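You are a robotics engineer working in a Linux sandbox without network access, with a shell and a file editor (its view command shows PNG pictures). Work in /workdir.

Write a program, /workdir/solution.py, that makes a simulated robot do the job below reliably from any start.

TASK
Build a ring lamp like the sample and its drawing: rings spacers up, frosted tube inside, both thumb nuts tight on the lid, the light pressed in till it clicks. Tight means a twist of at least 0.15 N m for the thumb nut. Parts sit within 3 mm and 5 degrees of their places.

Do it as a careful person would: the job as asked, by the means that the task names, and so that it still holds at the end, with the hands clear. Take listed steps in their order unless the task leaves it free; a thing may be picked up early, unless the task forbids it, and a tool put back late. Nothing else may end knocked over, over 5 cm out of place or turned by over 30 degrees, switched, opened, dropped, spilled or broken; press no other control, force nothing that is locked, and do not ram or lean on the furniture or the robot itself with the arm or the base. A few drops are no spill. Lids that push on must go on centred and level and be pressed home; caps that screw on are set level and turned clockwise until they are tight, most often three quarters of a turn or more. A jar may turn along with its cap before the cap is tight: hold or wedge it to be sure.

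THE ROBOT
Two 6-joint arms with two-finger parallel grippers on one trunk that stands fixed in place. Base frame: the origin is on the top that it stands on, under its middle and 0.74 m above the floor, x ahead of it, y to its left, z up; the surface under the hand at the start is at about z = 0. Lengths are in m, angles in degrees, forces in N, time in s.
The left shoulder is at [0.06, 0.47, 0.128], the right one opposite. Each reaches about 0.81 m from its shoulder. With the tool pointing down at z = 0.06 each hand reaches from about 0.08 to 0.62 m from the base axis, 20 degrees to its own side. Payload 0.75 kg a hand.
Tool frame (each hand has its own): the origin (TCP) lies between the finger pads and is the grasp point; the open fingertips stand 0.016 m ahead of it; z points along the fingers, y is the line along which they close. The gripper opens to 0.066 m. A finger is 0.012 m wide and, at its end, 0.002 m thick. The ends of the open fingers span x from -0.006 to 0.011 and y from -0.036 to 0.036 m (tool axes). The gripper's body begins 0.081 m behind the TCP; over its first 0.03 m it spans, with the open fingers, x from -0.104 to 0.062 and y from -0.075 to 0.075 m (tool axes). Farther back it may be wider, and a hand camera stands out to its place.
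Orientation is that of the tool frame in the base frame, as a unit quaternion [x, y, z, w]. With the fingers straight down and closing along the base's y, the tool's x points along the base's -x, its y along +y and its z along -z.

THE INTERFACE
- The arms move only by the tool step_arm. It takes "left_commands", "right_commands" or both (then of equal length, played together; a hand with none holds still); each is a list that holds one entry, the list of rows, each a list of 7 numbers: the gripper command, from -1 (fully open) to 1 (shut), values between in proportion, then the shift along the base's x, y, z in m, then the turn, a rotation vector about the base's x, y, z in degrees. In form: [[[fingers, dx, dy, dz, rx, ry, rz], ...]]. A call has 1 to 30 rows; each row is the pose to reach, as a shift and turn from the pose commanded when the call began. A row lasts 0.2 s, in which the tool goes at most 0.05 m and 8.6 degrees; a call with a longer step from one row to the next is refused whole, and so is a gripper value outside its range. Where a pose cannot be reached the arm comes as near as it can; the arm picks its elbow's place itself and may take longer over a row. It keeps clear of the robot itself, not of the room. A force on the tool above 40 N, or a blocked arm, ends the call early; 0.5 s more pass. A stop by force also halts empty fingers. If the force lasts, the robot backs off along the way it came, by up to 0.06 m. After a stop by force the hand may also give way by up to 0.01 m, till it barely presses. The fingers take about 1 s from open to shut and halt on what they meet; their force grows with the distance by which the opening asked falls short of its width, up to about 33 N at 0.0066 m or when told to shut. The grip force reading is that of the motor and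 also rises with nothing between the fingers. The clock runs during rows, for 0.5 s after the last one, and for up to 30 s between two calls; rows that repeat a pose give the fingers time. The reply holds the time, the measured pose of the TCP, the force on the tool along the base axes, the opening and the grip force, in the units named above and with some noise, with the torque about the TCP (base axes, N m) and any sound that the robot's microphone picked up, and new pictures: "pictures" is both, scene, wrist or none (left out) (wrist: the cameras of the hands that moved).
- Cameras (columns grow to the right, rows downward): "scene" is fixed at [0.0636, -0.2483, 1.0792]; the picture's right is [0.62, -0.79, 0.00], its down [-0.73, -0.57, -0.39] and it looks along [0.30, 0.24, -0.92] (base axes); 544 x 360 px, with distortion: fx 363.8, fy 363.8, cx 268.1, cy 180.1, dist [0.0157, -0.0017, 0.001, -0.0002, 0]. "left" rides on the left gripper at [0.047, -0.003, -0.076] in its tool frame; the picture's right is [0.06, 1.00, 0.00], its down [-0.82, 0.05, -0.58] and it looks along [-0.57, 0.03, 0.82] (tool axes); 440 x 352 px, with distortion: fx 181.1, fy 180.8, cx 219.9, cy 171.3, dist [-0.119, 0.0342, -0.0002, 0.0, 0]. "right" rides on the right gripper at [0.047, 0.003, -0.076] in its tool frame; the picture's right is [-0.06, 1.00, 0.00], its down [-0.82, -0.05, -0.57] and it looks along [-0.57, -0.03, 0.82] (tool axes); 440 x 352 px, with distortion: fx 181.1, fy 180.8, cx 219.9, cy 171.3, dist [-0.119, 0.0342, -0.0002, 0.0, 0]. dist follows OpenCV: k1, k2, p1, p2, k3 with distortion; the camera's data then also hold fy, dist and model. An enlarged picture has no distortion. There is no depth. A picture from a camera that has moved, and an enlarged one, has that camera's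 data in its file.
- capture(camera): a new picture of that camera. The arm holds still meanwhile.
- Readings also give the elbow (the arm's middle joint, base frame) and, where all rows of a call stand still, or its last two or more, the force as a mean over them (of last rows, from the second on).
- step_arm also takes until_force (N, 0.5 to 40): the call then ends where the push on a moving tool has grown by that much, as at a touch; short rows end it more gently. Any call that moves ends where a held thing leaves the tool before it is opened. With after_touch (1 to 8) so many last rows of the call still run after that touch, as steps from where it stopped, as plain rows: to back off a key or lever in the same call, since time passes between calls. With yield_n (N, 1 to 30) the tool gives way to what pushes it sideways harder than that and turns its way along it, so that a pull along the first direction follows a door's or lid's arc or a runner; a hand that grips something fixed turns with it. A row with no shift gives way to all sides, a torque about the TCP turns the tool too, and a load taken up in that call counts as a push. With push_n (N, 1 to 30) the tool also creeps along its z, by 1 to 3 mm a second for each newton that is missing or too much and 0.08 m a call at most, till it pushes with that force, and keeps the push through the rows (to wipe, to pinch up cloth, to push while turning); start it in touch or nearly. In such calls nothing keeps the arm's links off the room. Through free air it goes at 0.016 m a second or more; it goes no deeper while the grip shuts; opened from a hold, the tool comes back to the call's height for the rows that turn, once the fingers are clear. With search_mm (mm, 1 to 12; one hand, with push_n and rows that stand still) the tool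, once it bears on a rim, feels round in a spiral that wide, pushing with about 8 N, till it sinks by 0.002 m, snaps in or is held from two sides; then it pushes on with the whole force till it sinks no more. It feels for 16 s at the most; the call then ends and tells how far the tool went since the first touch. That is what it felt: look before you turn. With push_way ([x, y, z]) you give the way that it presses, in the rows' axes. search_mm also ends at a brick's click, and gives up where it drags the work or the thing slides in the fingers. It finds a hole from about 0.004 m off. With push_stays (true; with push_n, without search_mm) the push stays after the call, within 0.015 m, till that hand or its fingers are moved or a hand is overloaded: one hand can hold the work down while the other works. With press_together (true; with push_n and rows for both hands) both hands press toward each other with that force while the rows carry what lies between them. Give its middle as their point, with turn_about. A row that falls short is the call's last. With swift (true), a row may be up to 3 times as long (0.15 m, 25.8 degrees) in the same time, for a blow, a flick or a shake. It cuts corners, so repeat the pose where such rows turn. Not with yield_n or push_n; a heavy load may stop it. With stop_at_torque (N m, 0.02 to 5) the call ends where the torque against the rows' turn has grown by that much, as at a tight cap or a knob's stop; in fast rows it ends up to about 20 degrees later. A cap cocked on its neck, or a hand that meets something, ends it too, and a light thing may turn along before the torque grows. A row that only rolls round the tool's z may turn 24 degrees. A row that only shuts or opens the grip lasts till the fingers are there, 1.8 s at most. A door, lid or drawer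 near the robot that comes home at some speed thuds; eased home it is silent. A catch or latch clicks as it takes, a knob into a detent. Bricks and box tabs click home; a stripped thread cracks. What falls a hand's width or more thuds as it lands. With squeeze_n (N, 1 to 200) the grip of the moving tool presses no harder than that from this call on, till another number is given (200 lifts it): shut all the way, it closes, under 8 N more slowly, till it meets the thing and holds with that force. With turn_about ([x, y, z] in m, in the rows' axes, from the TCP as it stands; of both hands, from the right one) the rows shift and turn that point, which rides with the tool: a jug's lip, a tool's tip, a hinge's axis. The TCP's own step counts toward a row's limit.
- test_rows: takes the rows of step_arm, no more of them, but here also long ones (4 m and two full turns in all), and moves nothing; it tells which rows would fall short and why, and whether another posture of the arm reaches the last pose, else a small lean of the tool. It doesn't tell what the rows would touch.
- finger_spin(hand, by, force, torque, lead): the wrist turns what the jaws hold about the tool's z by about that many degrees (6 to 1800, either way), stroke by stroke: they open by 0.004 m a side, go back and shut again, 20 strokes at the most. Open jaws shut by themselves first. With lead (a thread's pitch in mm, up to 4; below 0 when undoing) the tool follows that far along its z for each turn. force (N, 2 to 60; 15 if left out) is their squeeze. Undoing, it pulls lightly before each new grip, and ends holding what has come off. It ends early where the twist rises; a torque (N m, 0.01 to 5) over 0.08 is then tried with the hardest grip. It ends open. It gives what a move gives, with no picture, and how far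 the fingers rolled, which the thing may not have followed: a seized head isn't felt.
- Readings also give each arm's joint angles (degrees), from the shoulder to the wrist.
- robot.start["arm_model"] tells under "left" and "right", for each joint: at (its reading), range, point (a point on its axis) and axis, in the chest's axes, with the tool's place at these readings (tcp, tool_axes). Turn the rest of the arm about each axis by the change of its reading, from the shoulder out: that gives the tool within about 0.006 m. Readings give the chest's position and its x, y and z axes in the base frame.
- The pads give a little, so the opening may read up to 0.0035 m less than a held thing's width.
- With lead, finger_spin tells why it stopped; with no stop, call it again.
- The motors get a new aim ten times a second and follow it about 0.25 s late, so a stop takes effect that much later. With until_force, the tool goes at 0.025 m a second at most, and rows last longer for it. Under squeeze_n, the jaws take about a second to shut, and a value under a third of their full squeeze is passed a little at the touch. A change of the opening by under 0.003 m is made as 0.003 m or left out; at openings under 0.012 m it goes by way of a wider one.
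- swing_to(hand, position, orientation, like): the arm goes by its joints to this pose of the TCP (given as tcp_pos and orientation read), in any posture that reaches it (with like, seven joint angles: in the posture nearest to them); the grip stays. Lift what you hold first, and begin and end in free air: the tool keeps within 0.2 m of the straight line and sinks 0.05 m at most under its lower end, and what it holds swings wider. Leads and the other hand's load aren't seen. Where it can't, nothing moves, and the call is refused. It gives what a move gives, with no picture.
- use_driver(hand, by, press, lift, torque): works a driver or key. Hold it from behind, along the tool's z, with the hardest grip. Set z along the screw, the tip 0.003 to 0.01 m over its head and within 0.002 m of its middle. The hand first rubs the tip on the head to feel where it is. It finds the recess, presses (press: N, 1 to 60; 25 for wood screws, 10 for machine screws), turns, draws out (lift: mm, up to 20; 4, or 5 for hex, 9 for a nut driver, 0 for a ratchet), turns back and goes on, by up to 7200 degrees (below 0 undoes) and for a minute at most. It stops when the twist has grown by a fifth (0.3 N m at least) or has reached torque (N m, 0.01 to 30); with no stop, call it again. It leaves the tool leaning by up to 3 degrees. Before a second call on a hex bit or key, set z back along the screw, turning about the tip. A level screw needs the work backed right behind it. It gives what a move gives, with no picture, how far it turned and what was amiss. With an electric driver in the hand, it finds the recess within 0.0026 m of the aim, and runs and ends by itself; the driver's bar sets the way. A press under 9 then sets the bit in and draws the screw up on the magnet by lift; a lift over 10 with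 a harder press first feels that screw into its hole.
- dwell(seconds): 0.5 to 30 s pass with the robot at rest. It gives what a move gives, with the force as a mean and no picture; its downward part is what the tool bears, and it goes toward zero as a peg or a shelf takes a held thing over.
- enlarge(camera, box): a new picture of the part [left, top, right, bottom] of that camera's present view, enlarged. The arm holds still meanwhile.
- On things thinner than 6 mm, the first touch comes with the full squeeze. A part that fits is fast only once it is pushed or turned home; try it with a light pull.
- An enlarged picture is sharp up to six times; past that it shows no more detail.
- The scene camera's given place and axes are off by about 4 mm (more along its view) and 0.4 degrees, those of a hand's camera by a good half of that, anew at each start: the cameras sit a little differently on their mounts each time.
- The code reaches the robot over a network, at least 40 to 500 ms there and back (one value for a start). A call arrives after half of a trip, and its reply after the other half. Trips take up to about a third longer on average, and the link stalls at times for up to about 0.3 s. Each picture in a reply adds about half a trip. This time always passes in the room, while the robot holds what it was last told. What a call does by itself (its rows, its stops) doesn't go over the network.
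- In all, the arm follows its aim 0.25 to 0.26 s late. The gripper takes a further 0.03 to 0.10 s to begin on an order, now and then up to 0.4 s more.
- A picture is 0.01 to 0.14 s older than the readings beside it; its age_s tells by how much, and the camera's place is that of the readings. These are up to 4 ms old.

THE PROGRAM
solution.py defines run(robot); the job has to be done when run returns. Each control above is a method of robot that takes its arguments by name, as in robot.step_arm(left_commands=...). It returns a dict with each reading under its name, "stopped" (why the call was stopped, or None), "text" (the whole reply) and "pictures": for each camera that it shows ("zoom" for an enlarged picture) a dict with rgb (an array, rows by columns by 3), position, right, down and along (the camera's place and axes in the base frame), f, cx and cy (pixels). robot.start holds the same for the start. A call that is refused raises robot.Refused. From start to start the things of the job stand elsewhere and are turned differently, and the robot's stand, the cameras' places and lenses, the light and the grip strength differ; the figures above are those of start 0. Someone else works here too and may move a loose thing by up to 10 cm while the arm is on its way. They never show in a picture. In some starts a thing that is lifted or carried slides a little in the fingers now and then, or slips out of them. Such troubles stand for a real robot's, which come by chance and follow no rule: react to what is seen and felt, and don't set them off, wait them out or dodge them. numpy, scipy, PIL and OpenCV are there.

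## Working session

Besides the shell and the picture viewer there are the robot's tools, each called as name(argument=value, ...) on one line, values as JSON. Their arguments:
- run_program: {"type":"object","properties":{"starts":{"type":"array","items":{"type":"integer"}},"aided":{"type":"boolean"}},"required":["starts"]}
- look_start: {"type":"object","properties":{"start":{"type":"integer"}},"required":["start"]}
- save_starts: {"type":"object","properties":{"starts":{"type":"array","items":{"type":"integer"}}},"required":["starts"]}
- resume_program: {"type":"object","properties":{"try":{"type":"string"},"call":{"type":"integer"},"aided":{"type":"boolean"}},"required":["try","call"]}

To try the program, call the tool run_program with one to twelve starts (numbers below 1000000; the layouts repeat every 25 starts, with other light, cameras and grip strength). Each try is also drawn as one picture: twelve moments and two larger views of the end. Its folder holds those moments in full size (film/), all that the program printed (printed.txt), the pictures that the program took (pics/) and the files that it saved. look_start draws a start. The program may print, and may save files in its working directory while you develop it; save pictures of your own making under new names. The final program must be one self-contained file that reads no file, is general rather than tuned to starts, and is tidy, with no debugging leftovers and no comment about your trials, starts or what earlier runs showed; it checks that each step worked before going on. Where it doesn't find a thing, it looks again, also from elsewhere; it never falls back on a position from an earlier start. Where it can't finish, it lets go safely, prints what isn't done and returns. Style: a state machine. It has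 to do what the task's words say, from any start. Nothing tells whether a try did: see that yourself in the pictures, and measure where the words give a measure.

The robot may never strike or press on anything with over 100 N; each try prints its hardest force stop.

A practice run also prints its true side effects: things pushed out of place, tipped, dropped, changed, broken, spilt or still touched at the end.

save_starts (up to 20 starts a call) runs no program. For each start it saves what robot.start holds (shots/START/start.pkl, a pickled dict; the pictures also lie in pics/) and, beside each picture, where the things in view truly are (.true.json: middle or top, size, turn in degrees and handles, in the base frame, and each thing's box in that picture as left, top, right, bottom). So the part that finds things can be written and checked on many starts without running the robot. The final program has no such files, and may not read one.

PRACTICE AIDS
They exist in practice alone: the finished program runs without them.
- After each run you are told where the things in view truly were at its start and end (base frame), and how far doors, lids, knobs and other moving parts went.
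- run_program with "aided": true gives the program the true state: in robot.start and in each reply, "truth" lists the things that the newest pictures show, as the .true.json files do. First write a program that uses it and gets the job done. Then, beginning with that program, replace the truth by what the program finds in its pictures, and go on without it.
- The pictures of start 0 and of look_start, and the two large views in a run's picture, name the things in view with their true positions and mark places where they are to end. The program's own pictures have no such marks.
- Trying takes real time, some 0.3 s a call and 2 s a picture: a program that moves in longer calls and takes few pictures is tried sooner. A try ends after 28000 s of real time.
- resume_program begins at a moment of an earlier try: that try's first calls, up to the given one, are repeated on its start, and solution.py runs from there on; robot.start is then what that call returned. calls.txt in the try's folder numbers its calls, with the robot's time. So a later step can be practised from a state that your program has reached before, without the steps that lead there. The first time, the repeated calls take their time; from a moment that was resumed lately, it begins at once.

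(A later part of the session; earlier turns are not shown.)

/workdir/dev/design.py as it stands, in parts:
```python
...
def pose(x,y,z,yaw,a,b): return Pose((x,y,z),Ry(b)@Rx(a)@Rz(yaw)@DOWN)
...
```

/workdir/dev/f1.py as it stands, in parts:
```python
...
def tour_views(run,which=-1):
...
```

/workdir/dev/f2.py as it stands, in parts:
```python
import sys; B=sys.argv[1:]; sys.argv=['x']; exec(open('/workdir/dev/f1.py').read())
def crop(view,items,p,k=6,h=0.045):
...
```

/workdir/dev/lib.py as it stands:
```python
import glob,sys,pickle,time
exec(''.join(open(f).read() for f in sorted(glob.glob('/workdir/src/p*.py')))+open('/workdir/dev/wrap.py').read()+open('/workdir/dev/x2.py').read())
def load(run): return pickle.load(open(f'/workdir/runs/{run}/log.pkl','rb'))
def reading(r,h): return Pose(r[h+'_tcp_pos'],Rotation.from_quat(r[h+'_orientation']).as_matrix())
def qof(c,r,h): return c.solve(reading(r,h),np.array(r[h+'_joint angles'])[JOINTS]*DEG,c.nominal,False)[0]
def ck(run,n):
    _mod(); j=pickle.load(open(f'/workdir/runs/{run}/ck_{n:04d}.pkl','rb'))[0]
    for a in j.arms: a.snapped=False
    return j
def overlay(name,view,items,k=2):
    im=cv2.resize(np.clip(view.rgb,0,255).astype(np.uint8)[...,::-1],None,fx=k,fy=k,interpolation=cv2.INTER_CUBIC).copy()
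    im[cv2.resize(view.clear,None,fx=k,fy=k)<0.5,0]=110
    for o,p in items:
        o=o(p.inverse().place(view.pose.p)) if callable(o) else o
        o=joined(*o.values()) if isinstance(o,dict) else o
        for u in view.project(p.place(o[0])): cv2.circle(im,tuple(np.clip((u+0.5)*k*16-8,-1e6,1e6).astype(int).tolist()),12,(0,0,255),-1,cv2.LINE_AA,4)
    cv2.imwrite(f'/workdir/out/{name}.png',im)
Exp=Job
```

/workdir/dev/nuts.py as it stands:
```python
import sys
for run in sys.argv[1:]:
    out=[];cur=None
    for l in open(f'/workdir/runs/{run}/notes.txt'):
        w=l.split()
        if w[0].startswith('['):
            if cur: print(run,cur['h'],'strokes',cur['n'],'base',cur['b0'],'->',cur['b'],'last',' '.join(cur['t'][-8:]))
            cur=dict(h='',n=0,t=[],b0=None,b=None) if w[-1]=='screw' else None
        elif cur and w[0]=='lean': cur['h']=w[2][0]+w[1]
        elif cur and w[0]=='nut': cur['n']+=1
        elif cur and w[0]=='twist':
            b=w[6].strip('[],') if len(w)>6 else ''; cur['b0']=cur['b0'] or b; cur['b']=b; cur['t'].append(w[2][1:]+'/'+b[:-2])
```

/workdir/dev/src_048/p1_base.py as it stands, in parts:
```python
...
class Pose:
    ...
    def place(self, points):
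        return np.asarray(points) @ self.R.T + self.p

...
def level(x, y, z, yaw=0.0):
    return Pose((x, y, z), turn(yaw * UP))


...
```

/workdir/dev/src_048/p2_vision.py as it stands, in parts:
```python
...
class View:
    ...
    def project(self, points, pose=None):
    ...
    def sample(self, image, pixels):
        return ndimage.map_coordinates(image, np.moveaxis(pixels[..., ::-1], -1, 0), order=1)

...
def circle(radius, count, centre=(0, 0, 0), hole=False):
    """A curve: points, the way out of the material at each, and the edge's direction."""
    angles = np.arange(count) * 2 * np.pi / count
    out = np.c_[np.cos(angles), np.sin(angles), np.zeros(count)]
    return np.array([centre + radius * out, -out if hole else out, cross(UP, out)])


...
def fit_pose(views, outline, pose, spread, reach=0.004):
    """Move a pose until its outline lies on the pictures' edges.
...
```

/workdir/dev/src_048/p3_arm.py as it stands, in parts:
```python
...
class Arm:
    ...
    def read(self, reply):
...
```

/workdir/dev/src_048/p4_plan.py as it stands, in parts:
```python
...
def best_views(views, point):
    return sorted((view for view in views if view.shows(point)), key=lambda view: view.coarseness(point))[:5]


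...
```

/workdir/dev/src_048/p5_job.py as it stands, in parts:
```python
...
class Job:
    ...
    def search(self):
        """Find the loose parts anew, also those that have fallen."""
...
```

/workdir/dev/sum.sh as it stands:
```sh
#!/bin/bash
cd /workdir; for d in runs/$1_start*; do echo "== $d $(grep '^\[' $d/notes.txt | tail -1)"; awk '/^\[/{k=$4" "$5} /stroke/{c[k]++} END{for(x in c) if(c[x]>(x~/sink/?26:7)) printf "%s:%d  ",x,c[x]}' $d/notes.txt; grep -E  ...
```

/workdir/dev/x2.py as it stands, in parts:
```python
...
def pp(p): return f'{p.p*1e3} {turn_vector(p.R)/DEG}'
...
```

run_program(starts=[33,34,35,36,37,38,39,40], aided=true)

```text
start 33: the program ran to its end; ended at 2363 s after 834 calls; force stops 0; side effects: none; picture: runs/048_start33/film.png
truly, at the start (base frame, m): lamp base middle [0.368, 0.035, 0.078], turned -92.0 degrees; frosted tube middle [0.41, -0.469, 0.055], turned -96.0 degrees; lamp lid middle [0.236, 0.474, 0.005], turned -13.0 degrees; small lamp ring middle [0.189, -0.142, 0.007], turned -75.0 degrees; medium lamp ring middle [0.275, 0.33, 0.007], turned -130.0 degrees; large lamp ring middle [0.452, -0.139, 0.007], turned -71.0 degrees; widest lamp ring middle [0.43, 0.2, 0.007], turned -20.0 degrees; widest lamp ring middle [0.259, -0.305, 0.007], turned -95.0 degrees; large lamp ring middle [0.44, 0.404, 0.007], turned -41.0 degrees; medium lamp ring middle [0.548, -0.32, 0.007], turned -108.0 degrees; small lamp ring middle [0.22, 0.175, 0.007], turned -161.0 degrees; thumb nut middle [0.192, 0.061, 0.008], turned -129.0 degrees; thumb nut middle [0.24, -0.044, 0.008], turned -79.0 degrees; lamp light middle [0.477, -0.015, 0.018], turned -75.0 degrees
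truly, at the end (base frame, m): lamp base middle [0.374, 0.036, 0.078], turned -87.0 degrees; lamp lid middle [0.373, 0.037, 0.142], turned 93.0 degrees; small lamp ring middle [0.374, 0.037, 0.131], turned -87.0 degrees; medium lamp ring middle [0.374, 0.037, 0.047], turned -87.0 degrees; large lamp ring middle [0.373, 0.036, 0.103], turned -86.0 degrees; widest lamp ring middle [0.374, 0.037, 0.075], turned -87.0 degrees; widest lamp ring middle [0.373, 0.036, 0.089], turned -87.0 degrees; large lamp ring middle [0.374, 0.037, 0.061], turned 93.0 degrees; medium lamp ring middle [0.373, 0.037, 0.117], turned -86.0 degrees; small lamp ring middle [0.374, 0.036, 0.033], turned -88.0 degrees; thumb nut middle [0.376, 0.001, 0.155], turned -99.0 degrees; thumb nut middle [0.371, 0.072, 0.155], turned 17.0 degrees; lamp light middle [0.373, 0.037, 0.149], turned 119.0 degrees; large engraved plate middle [0.195, -0.78, 0.064], turned -90.0 degrees; large drilled plate middle [0.327, -0.78, 0.057], turned -90.0 degrees
Setback: the large is not where it was
Setback: the left arm stopped: stopped in row 7 (left hand): the held thing left the tool; the commanded pose is now the measured one
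cpu 301

start 34: the program ran to its end; ended at 2457 s after 798 calls; force stops 0; side effects: none; picture: runs/048_start34/film.png
truly, at the start (base frame, m): lamp base middle [0.351, 0.009, 0.078], turned -82.0 degrees; frosted tube middle [0.345, -0.435, 0.055], turned -96.0 degrees; lamp lid middle [0.394, 0.473, 0.005], turned -2.0 degrees; small lamp ring middle [0.26, -0.132, 0.007], turned -63.0 degrees; medium lamp ring middle [0.256, 0.33, 0.007], turned -127.0 degrees; large lamp ring middle [0.485, -0.155, 0.007], turned -61.0 degrees; widest lamp ring middle [0.494, 0.191, 0.007], turned -10.0 degrees; widest lamp ring middle [0.212, -0.322, 0.007], turned -114.0 degrees; large lamp ring middle [0.432, 0.368, 0.007], turned -9.0 degrees; medium lamp ring middle [0.464, -0.335, 0.007], turned -83.0 degrees; small lamp ring middle [0.246, 0.18, 0.007], turned -155.0 degrees; thumb nut middle [0.191, 0.058, 0.008], turned -77.0 degrees; thumb nut middle [0.249, 0.021, 0.008], turned -114.0 degrees; lamp light middle [0.477, 0.047, 0.018], turned -81.0 degrees
truly, at the end (base frame, m): lamp base middle [0.353, 0.005, 0.078], turned -87.0 degrees; frosted tube middle [0.354, 0.005, 0.081], turned -151.0 degrees; lamp lid middle [0.353, 0.005, 0.142], turned -88.0 degrees; small lamp ring middle [0.354, 0.005, 0.033], turned -87.0 degrees; medium lamp ring middle [0.354, 0.005, 0.047], turned -87.0 degrees; large lamp ring middle [0.354, 0.006, 0.103], turned 93.0 degrees; widest lamp ring middle [0.354, 0.006, 0.075], turned -87.0 degrees; widest lamp ring middle [0.354, 0.005, 0.089], turned 93.0 degrees; large lamp ring middle [0.353, 0.005, 0.061], turned -87.0 degrees; medium lamp ring middle [0.354, 0.006, 0.117], turned -87.0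 degrees; small lamp ring middle [0.353, 0.005, 0.131], turned -88.0 degrees; thumb nut middle [0.352, 0.041, 0.155], turned 93.0 degrees; thumb nut middle [0.355, -0.03, 0.155], turned 85.0 degrees; lamp light middle [0.563, 0.081, 0.018], turned -88.0 degrees; large engraved plate middle [0.195, -0.78, 0.064], turned -90.0 degrees; large drilled plate middle [0.327, -0.78, 0.057], turned -90.0 degrees
Setback: the light is not where it was
Setback: no light is to be seen
Setback: no light is to be seen
Setback: no light is to be seen
Setback: no light is to be seen
Not done: these parts are not in place: light
cpu 337

start 35: the program ran to its end; ended at 1750 s after 660 calls; force stops 0; side effects: none; picture: runs/048_start35/film.png
truly, at the start (base frame, m): lamp base middle [0.362, 0.035, 0.078], turned -89.0 degrees; frosted tube middle [0.37, -0.456, 0.055], turned -89.0 degrees; lamp lid middle [0.334, 0.455, 0.005], turned 4.0 degrees; small lamp ring middle [0.226, -0.073, 0.007], turned -82.0 degrees; medium lamp ring middle [0.173, 0.325, 0.007], turned -112.0 degrees; large lamp ring middle [0.456, -0.179, 0.007], turned -96.0 degrees; widest lamp ring middle [0.433, 0.204, 0.007], turned -14.0 degrees; widest lamp ring middle [0.227, -0.316, 0.007], turned -106.0 degrees; large lamp ring middle [0.472, 0.403, 0.007], turned -56.0 degrees; medium lamp ring middle [0.52, -0.326, 0.007], turned -77.0 degrees; small lamp ring middle [0.264, 0.187, 0.007], turned -165.0 degrees; thumb nut middle [0.2, 0.035, 0.008], turned -58.0 degrees; thumb nut middle [0.259, 0.055, 0.008], turned -89.0 degrees; lamp light middle [0.453, -0.061, 0.018], turned -80.0 degrees
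truly, at the end (base frame, m): lamp base middle [0.363, 0.035, 0.078], turned -90.0 degrees; frosted tube middle [0.362, 0.035, 0.081], turned -134.0 degrees; lamp lid middle [0.362, 0.035, 0.142], turned 90.0 degrees; small lamp ring middle [0.362, 0.035, 0.131], turned -90.0 degrees; medium lamp ring middle [0.363, 0.036, 0.047], turned 90.0 degrees; large lamp ring middle [0.362, 0.035, 0.103], turned -90.0 degrees; widest lamp ring middle [0.363, 0.035, 0.075], turned -90.0 degrees; widest lamp ring middle [0.362, 0.035, 0.089], turned 90.0 degrees; large lamp ring middle [0.363, 0.035, 0.061], turned -90.0 degrees; medium lamp ring middle [0.362, 0.035, 0.117], turned -90.0 degrees; small lamp ring middle [0.363, 0.035, 0.033], turned -90.0 degrees; thumb nut middle [0.363, 0.071, 0.155], turned 65.0 degrees; thumb nut middle [0.363, -0.001, 0.155], turned -113.0 degrees; lamp light middle [0.362, 0.035, 0.149], turned 130.0 degrees; large engraved plate middle [0.195, -0.78, 0.064], turned -90.0 degrees; large drilled plate middle [0.327, -0.78, 0.057], turned -90.0 degrees
cpu 148

start 36: the program ran to its end; ended at 1832 s after 697 calls; force stops 0; side effects: none; picture: runs/048_start36/film.png
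truly, at the start (base frame, m): lamp base middle [0.364, 0.021, 0.078], turned -84.0 degrees; frosted tube middle [0.269, -0.473, 0.055], turned -90.0 degrees; lamp lid middle [0.221, 0.475, 0.005], turned 0.0 degrees; small lamp ring middle [0.207, -0.055, 0.007], turned -93.0 degrees; medium lamp ring middle [0.275, 0.33, 0.007], turned -130.0 degrees; large lamp ring middle [0.474, -0.141, 0.007], turned -76.0 degrees; widest lamp ring middle [0.475, 0.189, 0.007], turned -8.0 degrees; widest lamp ring middle [0.297, -0.31, 0.007], turned -101.0 degrees; large lamp ring middle [0.456, 0.393, 0.007], turned -67.0 degrees; medium lamp ring middle [0.484, -0.32, 0.007], turned -103.0 degrees; small lamp ring middle [0.288, 0.179, 0.007], turned -156.0 degrees; thumb nut middle [0.196, 0.029, 0.008], turned -55.0 degrees; thumb nut middle [0.248, 0.035, 0.008], turned -63.0 degrees; lamp light middle [0.486, 0.031, 0.018], turned -126.0 degrees
truly, at the end (base frame, m): lamp base middle [0.365, 0.019, 0.078], turned -86.0 degrees; lamp lid middle [0.365, 0.019, 0.142], turned 93.0 degrees; small lamp ring middle [0.365, 0.019, 0.131], turned 93.0 degrees; medium lamp ring middle [0.365, 0.02, 0.047], turned -86.0 degrees; large lamp ring middle [0.365, 0.02, 0.103], turned -86.0 degrees; widest lamp ring middle [0.366, 0.019, 0.075], turned -87.0 degrees; widest lamp ring middle [0.365, 0.019, 0.089], turned -86.0 degrees; large lamp ring middle [0.366, 0.019, 0.061], turned -87.0 degrees; medium lamp ring middle [0.365, 0.02, 0.117], turned -86.0 degrees; small lamp ring middle [0.365, 0.019, 0.033], turned -86.0 degrees; thumb nut middle [0.363, 0.055, 0.155], turned 126.0 degrees; thumb nut middle [0.368, -0.017, 0.155], turned 51.0 degrees; lamp light middle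 [0.365, 0.019, 0.149], turned 176.0 degrees; large engraved plate middle [0.195, -0.78, 0.064], turned -90.0 degrees; large drilled plate middle [0.327, -0.78, 0.057], turned -90.0 degrees
cpu 141

start 37: the program ran to its end; ended at 2198 s after 764 calls; force stops 0; side effects: none; picture: runs/048_start37/film.png
truly, at the start (base frame, m): lamp base middle [0.356, 0.005, 0.078], turned -102.0 degrees; frosted tube middle [0.384, -0.453, 0.055], turned -77.0 degrees; lamp lid middle [0.23, 0.489, 0.005], turned -43.0 degrees; small lamp ring middle [0.203, -0.124, 0.007], turned -84.0 degrees; medium lamp ring middle [0.19, 0.328, 0.007], turned -153.0 degrees; large lamp ring middle [0.472, -0.175, 0.007], turned -80.0 degrees; widest lamp ring middle [0.476, 0.179, 0.007], turned 9.0 degrees; widest lamp ring middle [0.29, -0.31, 0.007], turned -86.0 degrees; large lamp ring middle [0.481, 0.381, 0.007], turned -34.0 degrees; medium lamp ring middle [0.512, -0.331, 0.007], turned -93.0 degrees; small lamp ring middle [0.3, 0.16, 0.007], turned -147.0 degrees; thumb nut middle [0.177, -0.008, 0.008], turned -106.0 degrees; thumb nut middle [0.185, 0.06, 0.008], turned -90.0 degrees; lamp light middle [0.49, -0.051, 0.018], turned -70.0 degrees
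truly, at the end (base frame, m): lamp base middle [0.355, 0.006, 0.078], turned -104.0 degrees; frosted tube middle [0.357, 0.006, 0.081], turned 119.0 degrees; lamp lid middle [0.354, 0.005, 0.142], turned 76.0 degrees; small lamp ring middle [0.356, 0.006, 0.033], turned -104.0 degrees; medium lamp ring middle [0.355, 0.006, 0.116], turned -104.0 degrees; large lamp ring middle [0.355, 0.006, 0.06], turned 76.0 degrees; widest lamp ring middle [0.355, 0.006, 0.088], turned -104.0 degrees; widest lamp ring middle [0.355, 0.006, 0.074], turned -104.0 degrees; large lamp ring middle [0.355, 0.006, 0.102], turned -104.0 degrees; medium lamp ring middle [0.355, 0.005, 0.047], turned -104.0 degrees; small lamp ring middle [0.355, 0.006, 0.13], turned -104.0 degrees; thumb nut middle [0.347, -0.029, 0.154], turned -130.0 degrees; thumb nut middle [0.364, 0.041, 0.154], turned -97.0 degrees; lamp light middle [0.354, 0.005, 0.148], turned -35.0 degrees; large engraved plate middle [0.195, -0.78, 0.064], turned -90.0 degrees; large drilled plate middle [0.327, -0.78, 0.057], turned -90.0 degrees
Setback: the nut is not seen in the fingers
cpu 221

start 38: the program ran to its end; ended at 2193 s after 744 calls; force stops 0; side effects: none; picture: runs/048_start38/film.png
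truly, at the start (base frame, m): lamp base middle [0.356, 0.027, 0.078], turned -100.0 degrees; frosted tube middle [0.388, -0.39, 0.055], turned -97.0 degrees; lamp lid middle [0.296, 0.506, 0.005], turned -41.0 degrees; small lamp ring middle [0.245, -0.129, 0.007], turned -72.0 degrees; medium lamp ring middle [0.196, 0.349, 0.007], turned -104.0 degrees; large lamp ring middle [0.489, -0.142, 0.007], turned -81.0 degrees; widest lamp ring middle [0.43, 0.201, 0.007], turned -17.0 degrees; widest lamp ring middle [0.248, -0.31, 0.007], turned -97.0 degrees; large lamp ring middle [0.483, 0.36, 0.007], turned -23.0 degrees; medium lamp ring middle [0.516, -0.305, 0.007], turned -118.0 degrees; small lamp ring middle [0.18, 0.13, 0.007], turned -157.0 degrees; thumb nut middle [0.203, 0.031, 0.008], turned -120.0 degrees; thumb nut middle [0.257, 0.007, 0.008], turned -120.0 degrees; lamp light middle [0.464, 0.043, 0.018], turned -102.0 degrees
truly, at the end (base frame, m): lamp base middle [0.356, 0.026, 0.078], turned -102.0 degrees; lamp lid middle [0.356, 0.026, 0.142], turned -102.0 degrees; small lamp ring middle [0.356, 0.027, 0.131], turned -102.0 degrees; medium lamp ring middle [0.357, 0.026, 0.047], turned 79.0 degrees; large lamp ring middle [0.356, 0.027, 0.103], turned -102.0 degrees; widest lamp ring middle [0.357, 0.025, 0.075], turned -101.0 degrees; widest lamp ring middle [0.356, 0.026, 0.089], turned 79.0 degrees; large lamp ring middle [0.356, 0.026, 0.061], turned -101.0 degrees; medium lamp ring middle [0.356, 0.027, 0.117], turned -102.0 degrees; small lamp ring middle [0.356, 0.027, 0.033], turned 79.0 degrees; thumb nut middle [0.364, 0.061, 0.155], turned 15.0 degrees; thumb nut middle [0.349, -0.009, 0.155], turned 37.0 degrees; lamp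 light middle [0.356, 0.026, 0.149], turned 23.0 degrees; large drilled plate middle [0.327, -0.78, 0.057], turned -90.0 degrees; large engraved plate middle [0.195, -0.78, 0.064], turned -90.0 degrees
Setback: the small is not seen in the fingers
Setback: the large is not where it was
cpu 272

start 39: the program ran to its end; ended at 2082 s after 710 calls; force stops 0; side effects: none; picture: runs/048_start39/film.png
truly, at the start (base frame, m): lamp base middle [0.349, 0.024, 0.078], turned -99.0 degrees; frosted tube middle [0.349, -0.474, 0.055], turned -59.0 degrees; lamp lid middle [0.298, 0.478, 0.005], turned -4.0 degrees; small lamp ring middle [0.17, -0.039, 0.007], turned -93.0 degrees; medium lamp ring middle [0.233, 0.328, 0.007], turned -116.0 degrees; large lamp ring middle [0.437, -0.136, 0.007], turned -86.0 degrees; widest lamp ring middle [0.436, 0.198, 0.007], turned -14.0 degrees; widest lamp ring middle [0.21, -0.322, 0.007], turned -113.0 degrees; large lamp ring middle [0.451, 0.41, 0.007], turned -60.0 degrees; medium lamp ring middle [0.38, -0.335, 0.007], turned -87.0 degrees; small lamp ring middle [0.194, 0.185, 0.007], turned -157.0 degrees; thumb nut middle [0.239, 0.067, 0.008], turned -82.0 degrees; thumb nut middle [0.251, -0.004, 0.008], turned -112.0 degrees; lamp light middle [0.477, -0.009, 0.018], turned -77.0 degrees
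truly, at the end (base frame, m): lamp base middle [0.352, 0.022, 0.078], turned -103.0 degrees; frosted tube middle [0.354, 0.021, 0.081], turned 153.0 degrees; lamp lid middle [0.352, 0.021, 0.142], turned -103.0 degrees; small lamp ring middle [0.352, 0.022, 0.131], turned -103.0 degrees; medium lamp ring middle [0.352, 0.022, 0.047], turned -103.0 degrees; large lamp ring middle [0.351, 0.022, 0.103], turned -103.0 degrees; widest lamp ring middle [0.351, 0.021, 0.089], turned 77.0 degrees; widest lamp ring middle [0.352, 0.021, 0.075], turned 77.0 degrees; large lamp ring middle [0.352, 0.021, 0.061], turned -103.0 degrees; medium lamp ring middle [0.351, 0.022, 0.117], turned 77.0 degrees; small lamp ring middle [0.352, 0.022, 0.033], turned -103.0 degrees; thumb nut middle [0.36, 0.057, 0.155], turned -178.0 degrees; thumb nut middle [0.344, -0.013, 0.155], turned 44.0 degrees; lamp light middle [0.352, 0.021, 0.149], turned -89.0 degrees; large engraved plate middle [0.195, -0.78, 0.064], turned -90.0 degrees; large drilled plate middle [0.327, -0.78, 0.057], turned -90.0 degrees
Setback: the widest is not where it was
cpu 188

start 40: the program ran to its end; ended at 1966 s after 689 calls; force stops 0; side effects: none; picture: runs/048_start40/film.png
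truly, at the start (base frame, m): lamp base middle [0.335, 0.03, 0.078], turned -93.0 degrees; frosted tube middle [0.379, -0.432, 0.055], turned -54.0 degrees; lamp lid middle [0.283, 0.467, 0.005], turned 1.0 degrees; small lamp ring middle [0.332, -0.162, 0.007], turned -91.0 degrees; medium lamp ring middle [0.235, 0.331, 0.007], turned -114.0 degrees; large lamp ring middle [0.475, -0.142, 0.007], turned -116.0 degrees; widest lamp ring middle [0.495, 0.193, 0.007], turned -7.0 degrees; widest lamp ring middle [0.275, -0.305, 0.007], turned -100.0 degrees; large lamp ring middle [0.443, 0.4, 0.007], turned -62.0 degrees; medium lamp ring middle [0.541, -0.314, 0.007], turned -106.0 degrees; small lamp ring middle [0.305, 0.187, 0.007], turned -170.0 degrees; thumb nut middle [0.23, 0.045, 0.008], turned -87.0 degrees; thumb nut middle [0.237, -0.028, 0.008], turned -66.0 degrees; lamp light middle [0.504, 0.058, 0.018], turned -113.0 degrees
truly, at the end (base frame, m): lamp base middle [0.335, 0.029, 0.078], turned -93.0 degrees; lamp lid middle [0.335, 0.029, 0.142], turned 87.0 degrees; small lamp ring middle [0.335, 0.029, 0.131], turned -93.0 degrees; medium lamp ring middle [0.335, 0.029, 0.047], turned -93.0 degrees; large lamp ring middle [0.335, 0.029, 0.103], turned -93.0 degrees; widest lamp ring middle [0.336, 0.029, 0.089], turned -93.0 degrees; widest lamp ring middle [0.335, 0.029, 0.075], turned -92.0 degrees; large lamp ring middle [0.336, 0.029, 0.061], turned -93.0 degrees; medium lamp ring middle [0.335, 0.029, 0.117], turned -93.0 degrees; small lamp ring middle [0.335, 0.029, 0.033], turned -93.0 degrees; thumb nut middle [0.333, -0.006, 0.155], turned -118.0 degrees; thumb nut middle [0.337, 0.065, 0.155], turned 167.0 degrees; lamp light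 middle [0.335, 0.029, 0.149], turned 167.0 degrees; large engraved plate middle [0.195, -0.78, 0.064], turned -90.0 degrees; large drilled plate middle [0.327, -0.78, 0.057], turned -90.0 degrees
Setback: the small is not where it was
cpu 189
```

```bash
cd /workdir; dev/sum.sh 048; grep -E "^\[|plan|before|SETB|seen light|fallen" runs/048_start34/notes.txt | head -40 | cut -c1-170
```

```text
== runs/048_start33 [832] t=2357 step 13 finish
8 sink:29      SETBACK the large is not where it was;    SETBACK the left arm stopped: stopped in row 7 (left hand): the held thing left the tool; the commanded pose is now the measured one;
l0 strokes 8 base -93.0 -> -91.0 last .04/-91 0.0/-91 .07/-91 .12/-91 .16/-91 .2/-91 .26/-91 .22/-91
r5 strokes 10 base -91.0 -> -87.0 last .03/-87 .04/-87 .08/-87 .07/-87 .12/-87 .21/-87 .23/-87 .25/-87
== runs/048_start34 [794] t=2423 step 12 recover
    SETBACK the light is not where it was;    SETBACK no light is to be seen;    SETBACK no light is to be seen;    SETBACK no light is to be seen;    SETBACK no light is to be seen;
l0 strokes 9 base -82.0 -> -83.0 last .15/-83 .2/-83 .17/-83 .17/-83 .25/-83 .07/-83 .2/-83 .21/-83
r0 strokes 8 base -83.0 -> -87.0 last .05/-87 .08/-87 .19/-87 .19/-87 .16/-87 .22/-87 .23/-87 .32/-87
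== runs/048_start35 [658] t=1744 step 13 finish

l0 strokes 10 base -89.0 -> -90.0 last .21/-90 .19/-90 .17/-90 .17/-90 .09/-90 .03/-90 .18/-90 .22/-90
l4 strokes 9 base -90.0 -> -90.0 last .01/-90 .01/-90 .06/-90 .08/-90 .07/-90 .24/-90 .26/-90 .27/-90
== runs/048_start36 [695] t=1826 step 13 finish

l0 strokes 8 base -84.0 -> -84.0 last .03/-84 .02/-84 .06/-84 .07/-84 .17/-84 .21/-84 .24/-84 .25/-84
r1 strokes 8 base -84.0 -> -86.0 last .05/-86 .08/-86 .07/-86 .14/-86 .16/-86 .25/-86 .26/-86 .21/-86
== runs/048_start37 [762] t=2191 step 13 finish
8 sink:45      SETBACK the nut is not seen in the fingers;
l0 strokes 10 base -102.0 -> -103.0 last .34/-102 .17/-102 .11/-102 .05/-102 0.07/-102 .0/-102 .24/-102 .27/-103
r0 strokes 10 base -103.0 -> -104.0 last .09/-104 .03/-103 .05/-103 .1/-103 .12/-103 .25/-104 .27/-104 .24/-104
== runs/048_start38 [742] t=2187 step 13 finish
0 thread:8      SETBACK the small is not seen in the fingers;    SETBACK the large is not where it was;
l0 strokes 8 base -100.0 -> -100.0 last .04/-100 .01/-100 .07/-100 .14/-100 .19/-100 .27/-100 .24/-100 .27/-100
r0 strokes 8 base -100.0 -> -102.0 last 0.05/-102 .07/-102 .03/-102 .1/-102 .17/-102 .23/-102 .28/-102 .3/-102
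== runs/048_start39 [708] t=2077 step 13 finish
    SETBACK the widest is not where it was;
l0 strokes 9 base -99.0 -> -99.0 last .17/-99 .24/-99 .18/-99 .21/-99 0.04/-99 .09/-99 .19/-99 .22/-99
r0 strokes 8 base -99.0 -> -103.0 last .02/-102 .02/-102 .04/-102 .12/-102 .18/-102 .26/-102 .28/-102 .28/-103
== runs/048_start40 [687] t=1961 step 13 finish
    SETBACK the small is not where it was;
l0 strokes 8 base -93.0 -> -93.0 last 0.0/-93 .04/-93 .03/-93 .05/-93 .12/-93 .21/-93 .21/-93 .25/-93
r0 strokes 8 base -93.0 -> -93.0 last .08/-93 .04/-93 .2/-93 .18/-93 .2/-93 .26/-93 .21/-93 .28/-93
[0] t=0 step 0 survey
    seen light 0.86 [476.32  48.14  36.  ] [-0.  0. -0.] 0.89 359
[42] t=179 step 0 choose
    plan left light [ 0.    3.85 -0.2 ] [ 122.05 -122.05   10.68] [0.16 0.24 0.04] [0.44 0.53 0.  ]
[42] t=179 step 0 pick
    before [0. 0. 0. 0. 0. 0.] 0.0 0
    SETBACK the light is not where it was
[46] t=227 step 0 recover
[53] t=244 step 0 search
    seen light 0.6 [562.16  81.91  36.  ] [-0. -0. -0.] 0.52 169
    fallen light [ 124.73 -592.37   18.  ] [  27.18 -112.08 -112.08] 0.17 64
    fallen light [ 303.64 -597.52   18.  ] [ 20.9  116.17 116.17] 0.19 104
    fallen light [ 366.07 -458.75   18.  ] [90.    0.21  0.21] 0.27 151
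    fallen light [ 214.13 -600.07   18.  ] [  11.86 -121.42 -121.42] 0.13 61
    fallen light [ 94.12 531.52  18.  ] [89.96  2.96  2.96] 0.2 48
    fallen light [ 501.12 -615.68   18.  ] [73.49 62.28 62.28] 0.19 42
[93] t=419 step 0 choose
    plan right small [36.35 -2.08  8.8 ] [-122.05  122.05   10.68] [0.35 0.01 0.16] [0.25 0.02 0.05]
[93] t=419 step 0 inspect
[95] t=460 step 0 pick
    before [-0.13 -0.17  0.09  0.07  0.1  -0.09] 0.79 106
    before [-0.03 -0.08 -0.16  0.11 -0.08  0.07] 0.84 107
[103] t=478 step 0 bring
[104] t=481 step 0 thread
[110] t=500 step 0 check
[112] t=511 step 1 choose
    plan left medium [39.84  0.    8.  ] [127.28 127.28   0.  ] [0.35 0.01 0.16] [0.   0.   0.05]
[114] t=517 step 1 inspect
[116] t=528 step 1 pick
    before [-0.11 -0.    0.35 -0.1   0.05  0.06] 0.85 110
    before [ 0.12 -0.01 -0.35 -0.05  0.04 -0.17] 0.87 107
[124] t=552 step 1 bring
[125] t=556 step 1 thread
[131] t=575 step 1 check
[133] t=586 step 2 choose
    plan left large [43.33  0.    8.  ] [127.28 127.28   0.  ] [0.35 0.01 0.16] [0.   0.09 0.04]
[133] t=586 step 2 pick
    before [-0.34 -0.12 -0.07  0.12 -0.04  0.03] 0.8 104
    before [0.29 0.07 0.14 0.03 0.06 0.06] 0.87 110
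[142] t=609 step 2 bring
```

View /workdir/runs/048_start34/film.png

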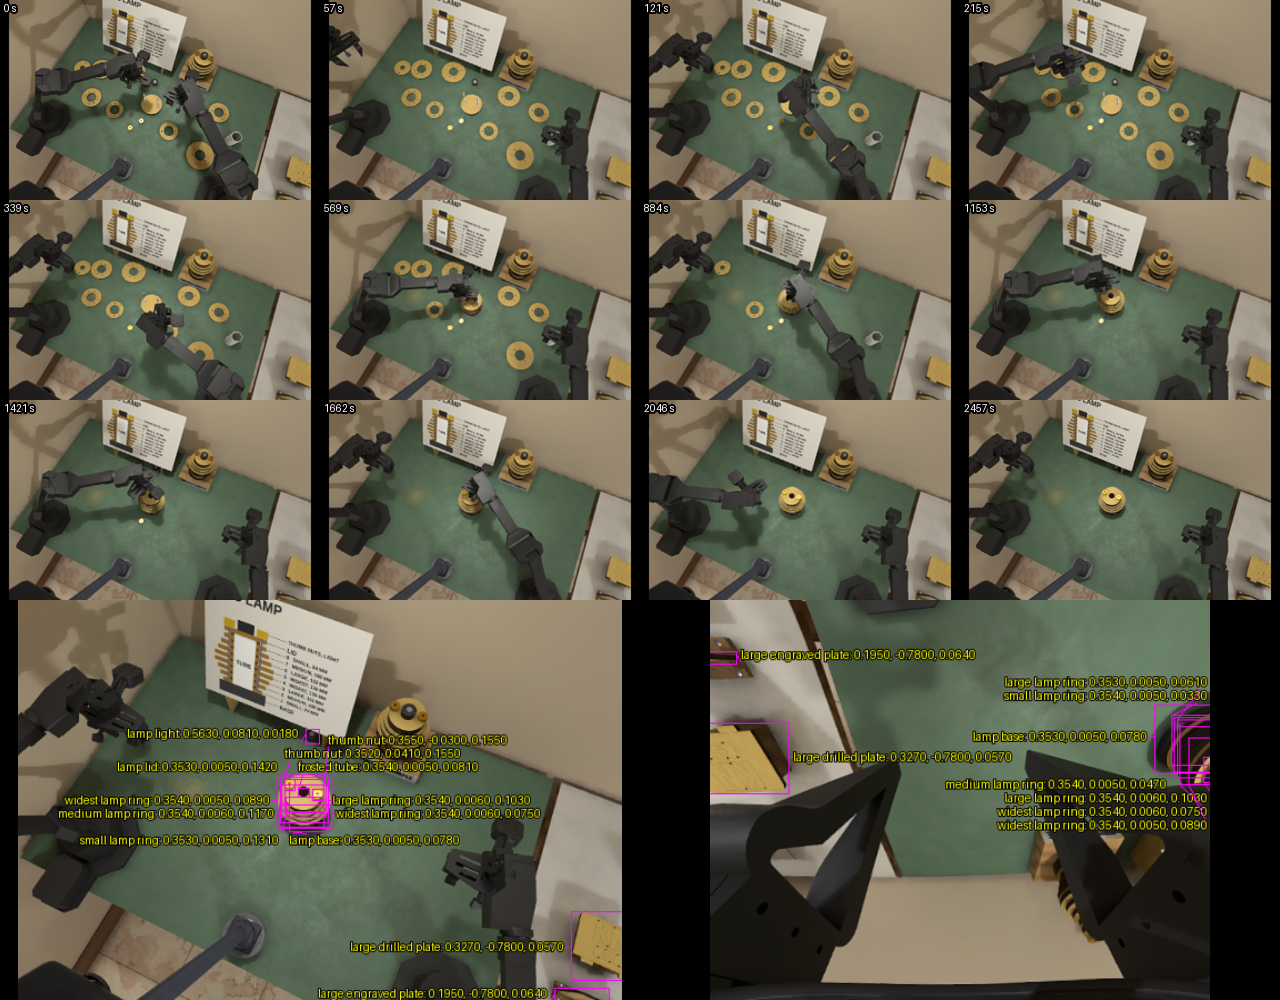

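```bash
cd /workdir; grep -E "seen light" runs/048_start34/notes.txt; cat > /tmp/v1.py <<'EOF'
import sys; sys.argv=['x']; exec(open('/workdir/dev/f1.py').read())
j,views,truth=tour_views('048_start34',1)
p=np.array([0.563,0.081,0.036])
near=best_views(views,p)
print(len(views),[ (v.pose.p.round(2)) for v in near])
ims=[]
for v in views:
    u=v.project([p])[0]
    if 0<u[0]<440 and 0<u[1]<352 and v.sample(v.clear,v.project([p]))[0]>0.5:
        im=np.clip(v.rgb*1.3,0,255).astype(np.uint8)[...,::-1]
        c=cv2.getRectSubPix(im,(90,90),tuple(map(float,u))); c=cv2.resize(c,None,fx=4,fy=4,interpolation=cv2.INTER_CUBIC)
        cv2.putText(c,str(v.pose.p.round(2))+('*' if v in near else ''),(3,14),0,0.5,(0,255,255),1); ims.append(c)
ims+= [ims[0]*0]*(-len(ims)%5)
cv2.imwrite('/workdir/out/m.png',np.vstack([np.hstack(ims[i:i+5]) for i in range(0,len(ims),5)]))
EOF
python /tmp/v1.py
```

```text
    seen light 0.86 [476.32  48.14  36.  ] [-0.  0. -0.] 0.89 359
    seen light 0.6 [562.16  81.91  36.  ] [-0. -0. -0.] 0.52 169
    seen light 0.6 [562.23  82.17  36.  ] [-0. -0. -0.] 0.53 207
    seen light 0.61 [561.96  81.93  36.  ] [-0. -0.  0.] 0.51 181
    seen light 0.59 [562.42  81.83  36.  ] [-0. -0.  0.] 0.47 154
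30 [array([0.33, 0.13, 0.34]), array([0.26, 0.06, 0.31]), array([ 0.25, -0.04,  0.31]), array([0.2 , 0.1 , 0.26]), array([0.21, 0.27, 0.27])]
```

View /workdir/out/m.png

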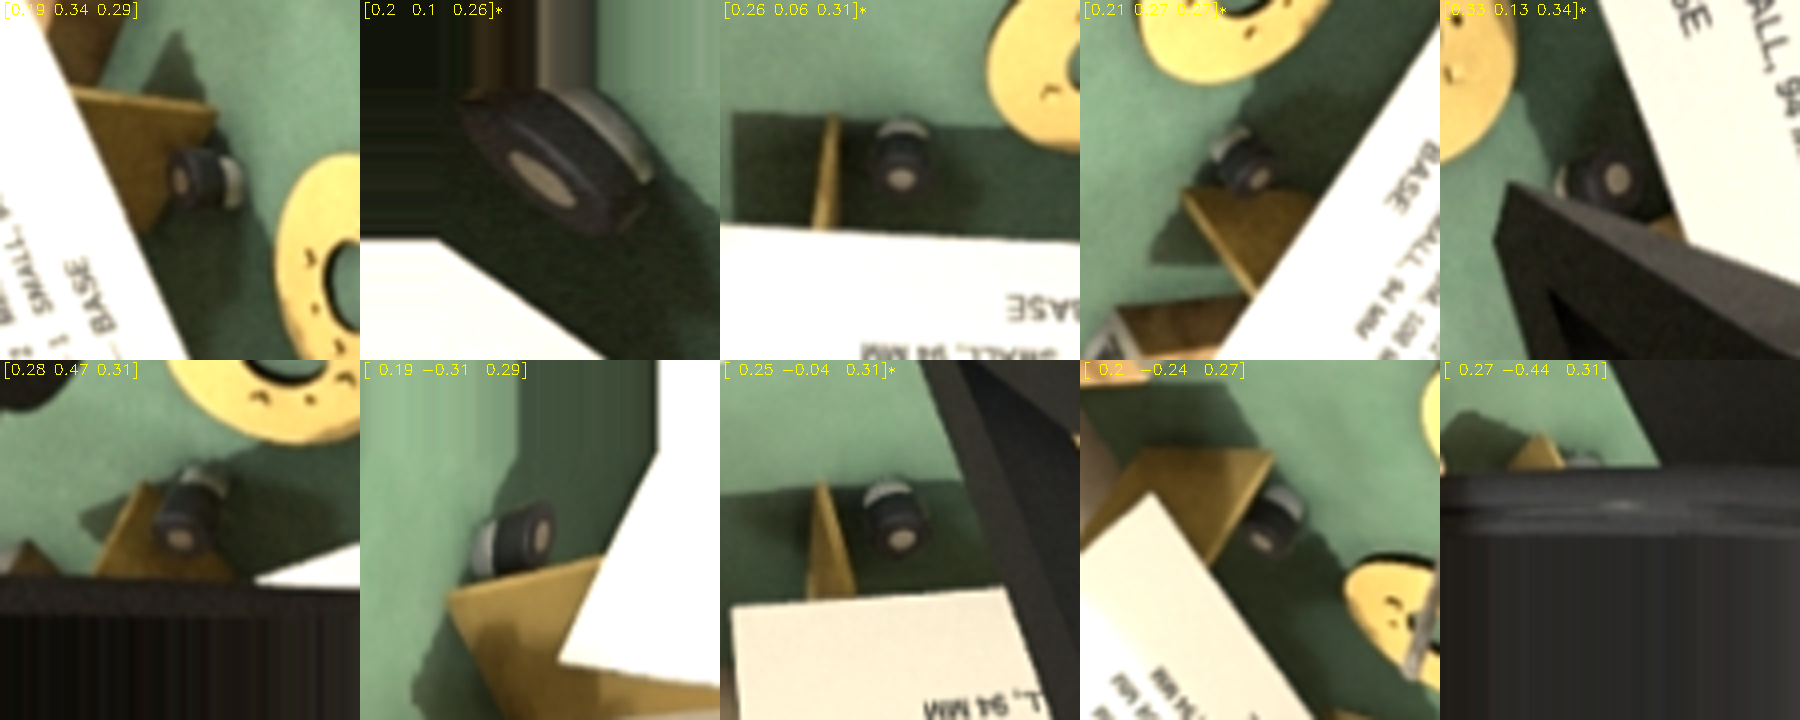

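```bash
cd /workdir; cat > /tmp/mv.py <<'EOF'
import glob,re,numpy as np
seen=set()
for d in sorted(glob.glob('/workdir/runs/0[2-4]*_start*')):
    try: t=open(d+'/notes.txt').read()
    except: continue
    st=d.split('start')[1]
    m=re.search(r'step (\d+) choose\n    plan (\w+) (\w+) .*\n(?:\[.*inspect\n    lamp.*\n)?\[(\d+)\] t=(\d+) .* pick\n(?:    before.*\n)+    SETBACK the (\w+) is not where it was',t)
    if not m or st in seen: continue
    seen.add(st); k=m[6]
    def pos(txt): return [np.array(list(map(float,x.split()))) for x in re.findall(r'seen %s \S+ \[([^\]]*)\]'%k,txt)]
    a=pos(t[:m.start()]); rest=t[m.end():]; e=re.search(r'choose',rest); b=pos(rest[:e.start() if e else None])
    new=[q for q in b if all(np.hypot(*(q-p)[:2])>8 for p in a)]; old=[p for p in a if all(np.hypot(*(q-p)[:2])>8 for q in b)]
    print(d[-12:],'step',m[1],'t',m[5],k,[p[:2].round() for p in old],[p[:2].round() for p in new],[round(np.hypot(*(p-q)[:2])) for p in old for q in new])
print(len({d.split('start')[1] for d in glob.glob('/workdir/runs/0[3-4]*_start*')}))
EOF
python /tmp/mv.py; grep -h "seen light" runs/04*/notes.txt runs/03*/notes.txt | sed -E 's/seen light (\S+) \[([^]]*)\] \[[^]]*\] (\S+) (\S+)/\3 \4 \1 \2/' | sort -n | awk '$1<0.7' | tail -60
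```

```text
/036_start11 step 1 t 280 medium [array([272., 332.])] [array([222., 339.])] [50]
s/036_start7 step 0 t 225 small [array([283., 185.])] [array([195., 180.])] [89]
s/036_start9 step 0 t 108 light [array([477.,  48.])] [array([531., -20.])] [87]
/037_start12 step 0 t 262 small [array([ 205., -128.])] [array([ 251., -162.])] [57]
/037_start15 step 0 t 186 light [array([507.,  53.])] [array([450.,  40.])] [58]
/037_start17 step 1 t 318 medium [array([191., 338.])] [array([162., 278.])] [67]
/038_start10 step 0 t 264 small [array([261., 188.])] [array([272., 243.])] [56]
/038_start14 step 2 t 408 large [array([450., 409.])] [array([395., 344.])] [86]
s/038_start8 step 0 t 178 light [array([477., -14.]), array([ 506., -533.])] [array([490.,  36.]), array([ 515., -558.]), array([ 523., -555.])] [52, 545, 543, 568, 27, 28]
/042_start18 step 10 t 1120 nut [array([223.,  -3.])] [array([211., -80.])] [78]
/042_start22 step 9 t 1162 lid [array([324., 495.]), array([324., 495.])] [array([250., 530.])] [82, 82]
/046_start25 step 3 t 489 widest [array([ 243., -300.])] [array([ 277., -253.])] [58]
/046_start28 step 1 t 332 medium [array([275., 327.])] [array([214., 367.])] [73]
/046_start32 step 2 t 452 large [array([447., 391.])] [array([489., 430.])] [58]
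/048_start33 step 2 t 378 large [array([439., 405.])] [array([390., 360.])] [66]
/048_start34 step 0 t 179 light [array([476.,  48.])] [array([562.,  82.])] [92]
/048_start38 step 2 t 660 large [array([482., 354.]), array([482., 354.])] [array([497., 439.])] [86, 86]
/048_start39 step 3 t 460 widest [array([436., 198.])] [array([384., 267.])] [87]
/048_start40 step 0 t 276 small [array([308., 183.])] [array([364., 243.])] [81]
40
    0.0 0 0.69  530. -536.   36.
    0.32 140 0.68 492.67  40.38  36.  
    0.35 19 0.51  657.42 -591.92   36.05
    0.36 20 0.44  668.45 -596.32   36.17
    0.36 21 0.53  650.88 -598.25   36.16
    0.37 21 0.48  672.15 -593.16   36.1 
    0.37 21 0.5  669.7  -591.08   36.02
    0.37 22 0.49  668.91 -588.99   36.11
    0.37 22 0.51  682.28 -593.38   36.13
    0.37 34 0.56  525.01 -532.21   36.13
    0.38 28 0.68 491.62  44.39  36.  
    0.38 35 0.6  503.76 -537.5    35.52
    0.38 35 0.61  506.35 -532.61   35.72
    0.39 23 0.51  673.66 -603.23   36.11
    0.39 29 0.43  680.17 -596.26   36.  
    0.39 36 0.6  519.75 -554.33   36.17
    0.39 36 0.66  534.07 -556.2    36.09
    0.39 36 0.67  533.71 -556.03   35.79
    0.4 21 0.43  676.78 -589.52   35.86
    0.41 22 0.45  671.73 -588.37   36.06
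    0.41 38 0.65  522.81 -554.98   36.1 
    0.42 39 0.62  517.97 -557.75   35.55
    0.42 39 0.66  508.76 -559.09   35.86
    0.42 39 0.66  515.32 -557.65   36.24
    0.43 23 0.49  663.49 -602.     36.13
    0.44 24 0.47  674.95 -600.43   35.92
    0.45 23 0.44  670.84 -590.22   36.31
    0.45 41 0.63  519.02 -554.68   36.38
    0.47 154 0.59 562.42  81.83  36.  
    0.47 22 0.43  669.51 -606.28   36.06
    0.48 24 0.44  675.21 -586.26   36.15
    0.5 23 0.42  674.62 -588.7    35.74
    0.51 181 0.61 561.96  81.93  36.  
    0.52 169 0.6 562.16  81.91  36.  
    0.53 207 0.6 562.23  82.17  36.  
    0.58 29 0.49  673.39 -595.11   35.98
    0.66 35 0.76 503.5   43.87  36.  
```

```bash
cd /workdir; cat > /tmp/v2.py <<'EOF'
import sys; sys.argv=['x']; exec(open('/workdir/dev/f1.py').read())
for run in ['048_start34','048_start35','048_start36','048_start37','048_start40','046_start26','046_start31']:
    j,views,truth=tour_views(run,0)
    ys=np.arange(0.0,0.36,0.006); n=len(ys)
    line=np.array([np.c_[0*ys,ys,0*ys],np.tile([-0.4,0,-0.9],(n,1)),np.tile([0,1.,0],(n,1))])
    vs=[v for v in views if v.pose.p[0]<0.45 and v.pose.p[1]>-0.1]
    f=fit_pose(vs,{'blue':line},level(0.55,0,0.09),[0.05,1e-6,0.05,0.02,1e-6,0.05],0.02)
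    f=fit_pose(vs,{'blue':line},f.pose,[0.05,1e-6,0.05,0.02,1e-6,0.05],0.005)
    print(run,pp(f.pose),round(f.share,2),f.count)
    if run=='048_start34':
        ims=[]
        for v in views:
            p=np.array([0.563,0.081,0.036]); u=v.project([p])[0]
            if 60<u[0]<380 and 50<u[1]<302 and v.sample(v.clear,v.project([p]))[0]>0.5:
                im=cv2.resize(np.clip(v.rgb*1.3,0,255).astype(np.uint8)[...,::-1],None,fx=3,fy=3,interpolation=cv2.INTER_CUBIC).copy()
                pts=[f.pose.place(line[0])]+[np.linspace(a,b,20) for a,b in [((0.543,0.04,0),(0.543,0.04,0.09)),((0.543,0.04,0),(0.66,0.04,0))]]
                for q in v.project(np.concatenate(pts)): cv2.circle(im,tuple(((q+.5)*3).astype(int).tolist()),1,(0,0,255),-1)
                ims.append(cv2.getRectSubPix(im,(450,450),tuple(map(float,u*3))))
        ims+= [ims[0]*0]*(-len(ims)%4)
        cv2.imwrite('/workdir/out/m.png',np.vstack([np.hstack(ims[i:i+4]) for i in range(0,len(ims),4)]))
EOF
python /tmp/v2.py
```

```text
048_start34 [542.48   0.    90.86] [-0.03  0.    0.06] 0.81 295
048_start35 [541.94  -0.    89.79] [0.02 0.   0.27] 0.95 306
048_start36 [542.19  -0.    89.93] [-0.07  0.    0.18] 0.93 368
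048_start37 [548.43  -0.    90.34] [ 0.06 -0.   -1.14] 0.88 352
048_start40 [545.66  -0.    90.14] [-0.06 -0.   -0.51] 0.86 320
046_start26 [547.09  -0.    90.16] [-0.06 -0.    0.25] 0.74 288
046_start31 [546.59   0.    90.55] [-0.13 -0.   -0.5 ] 0.84 312
```

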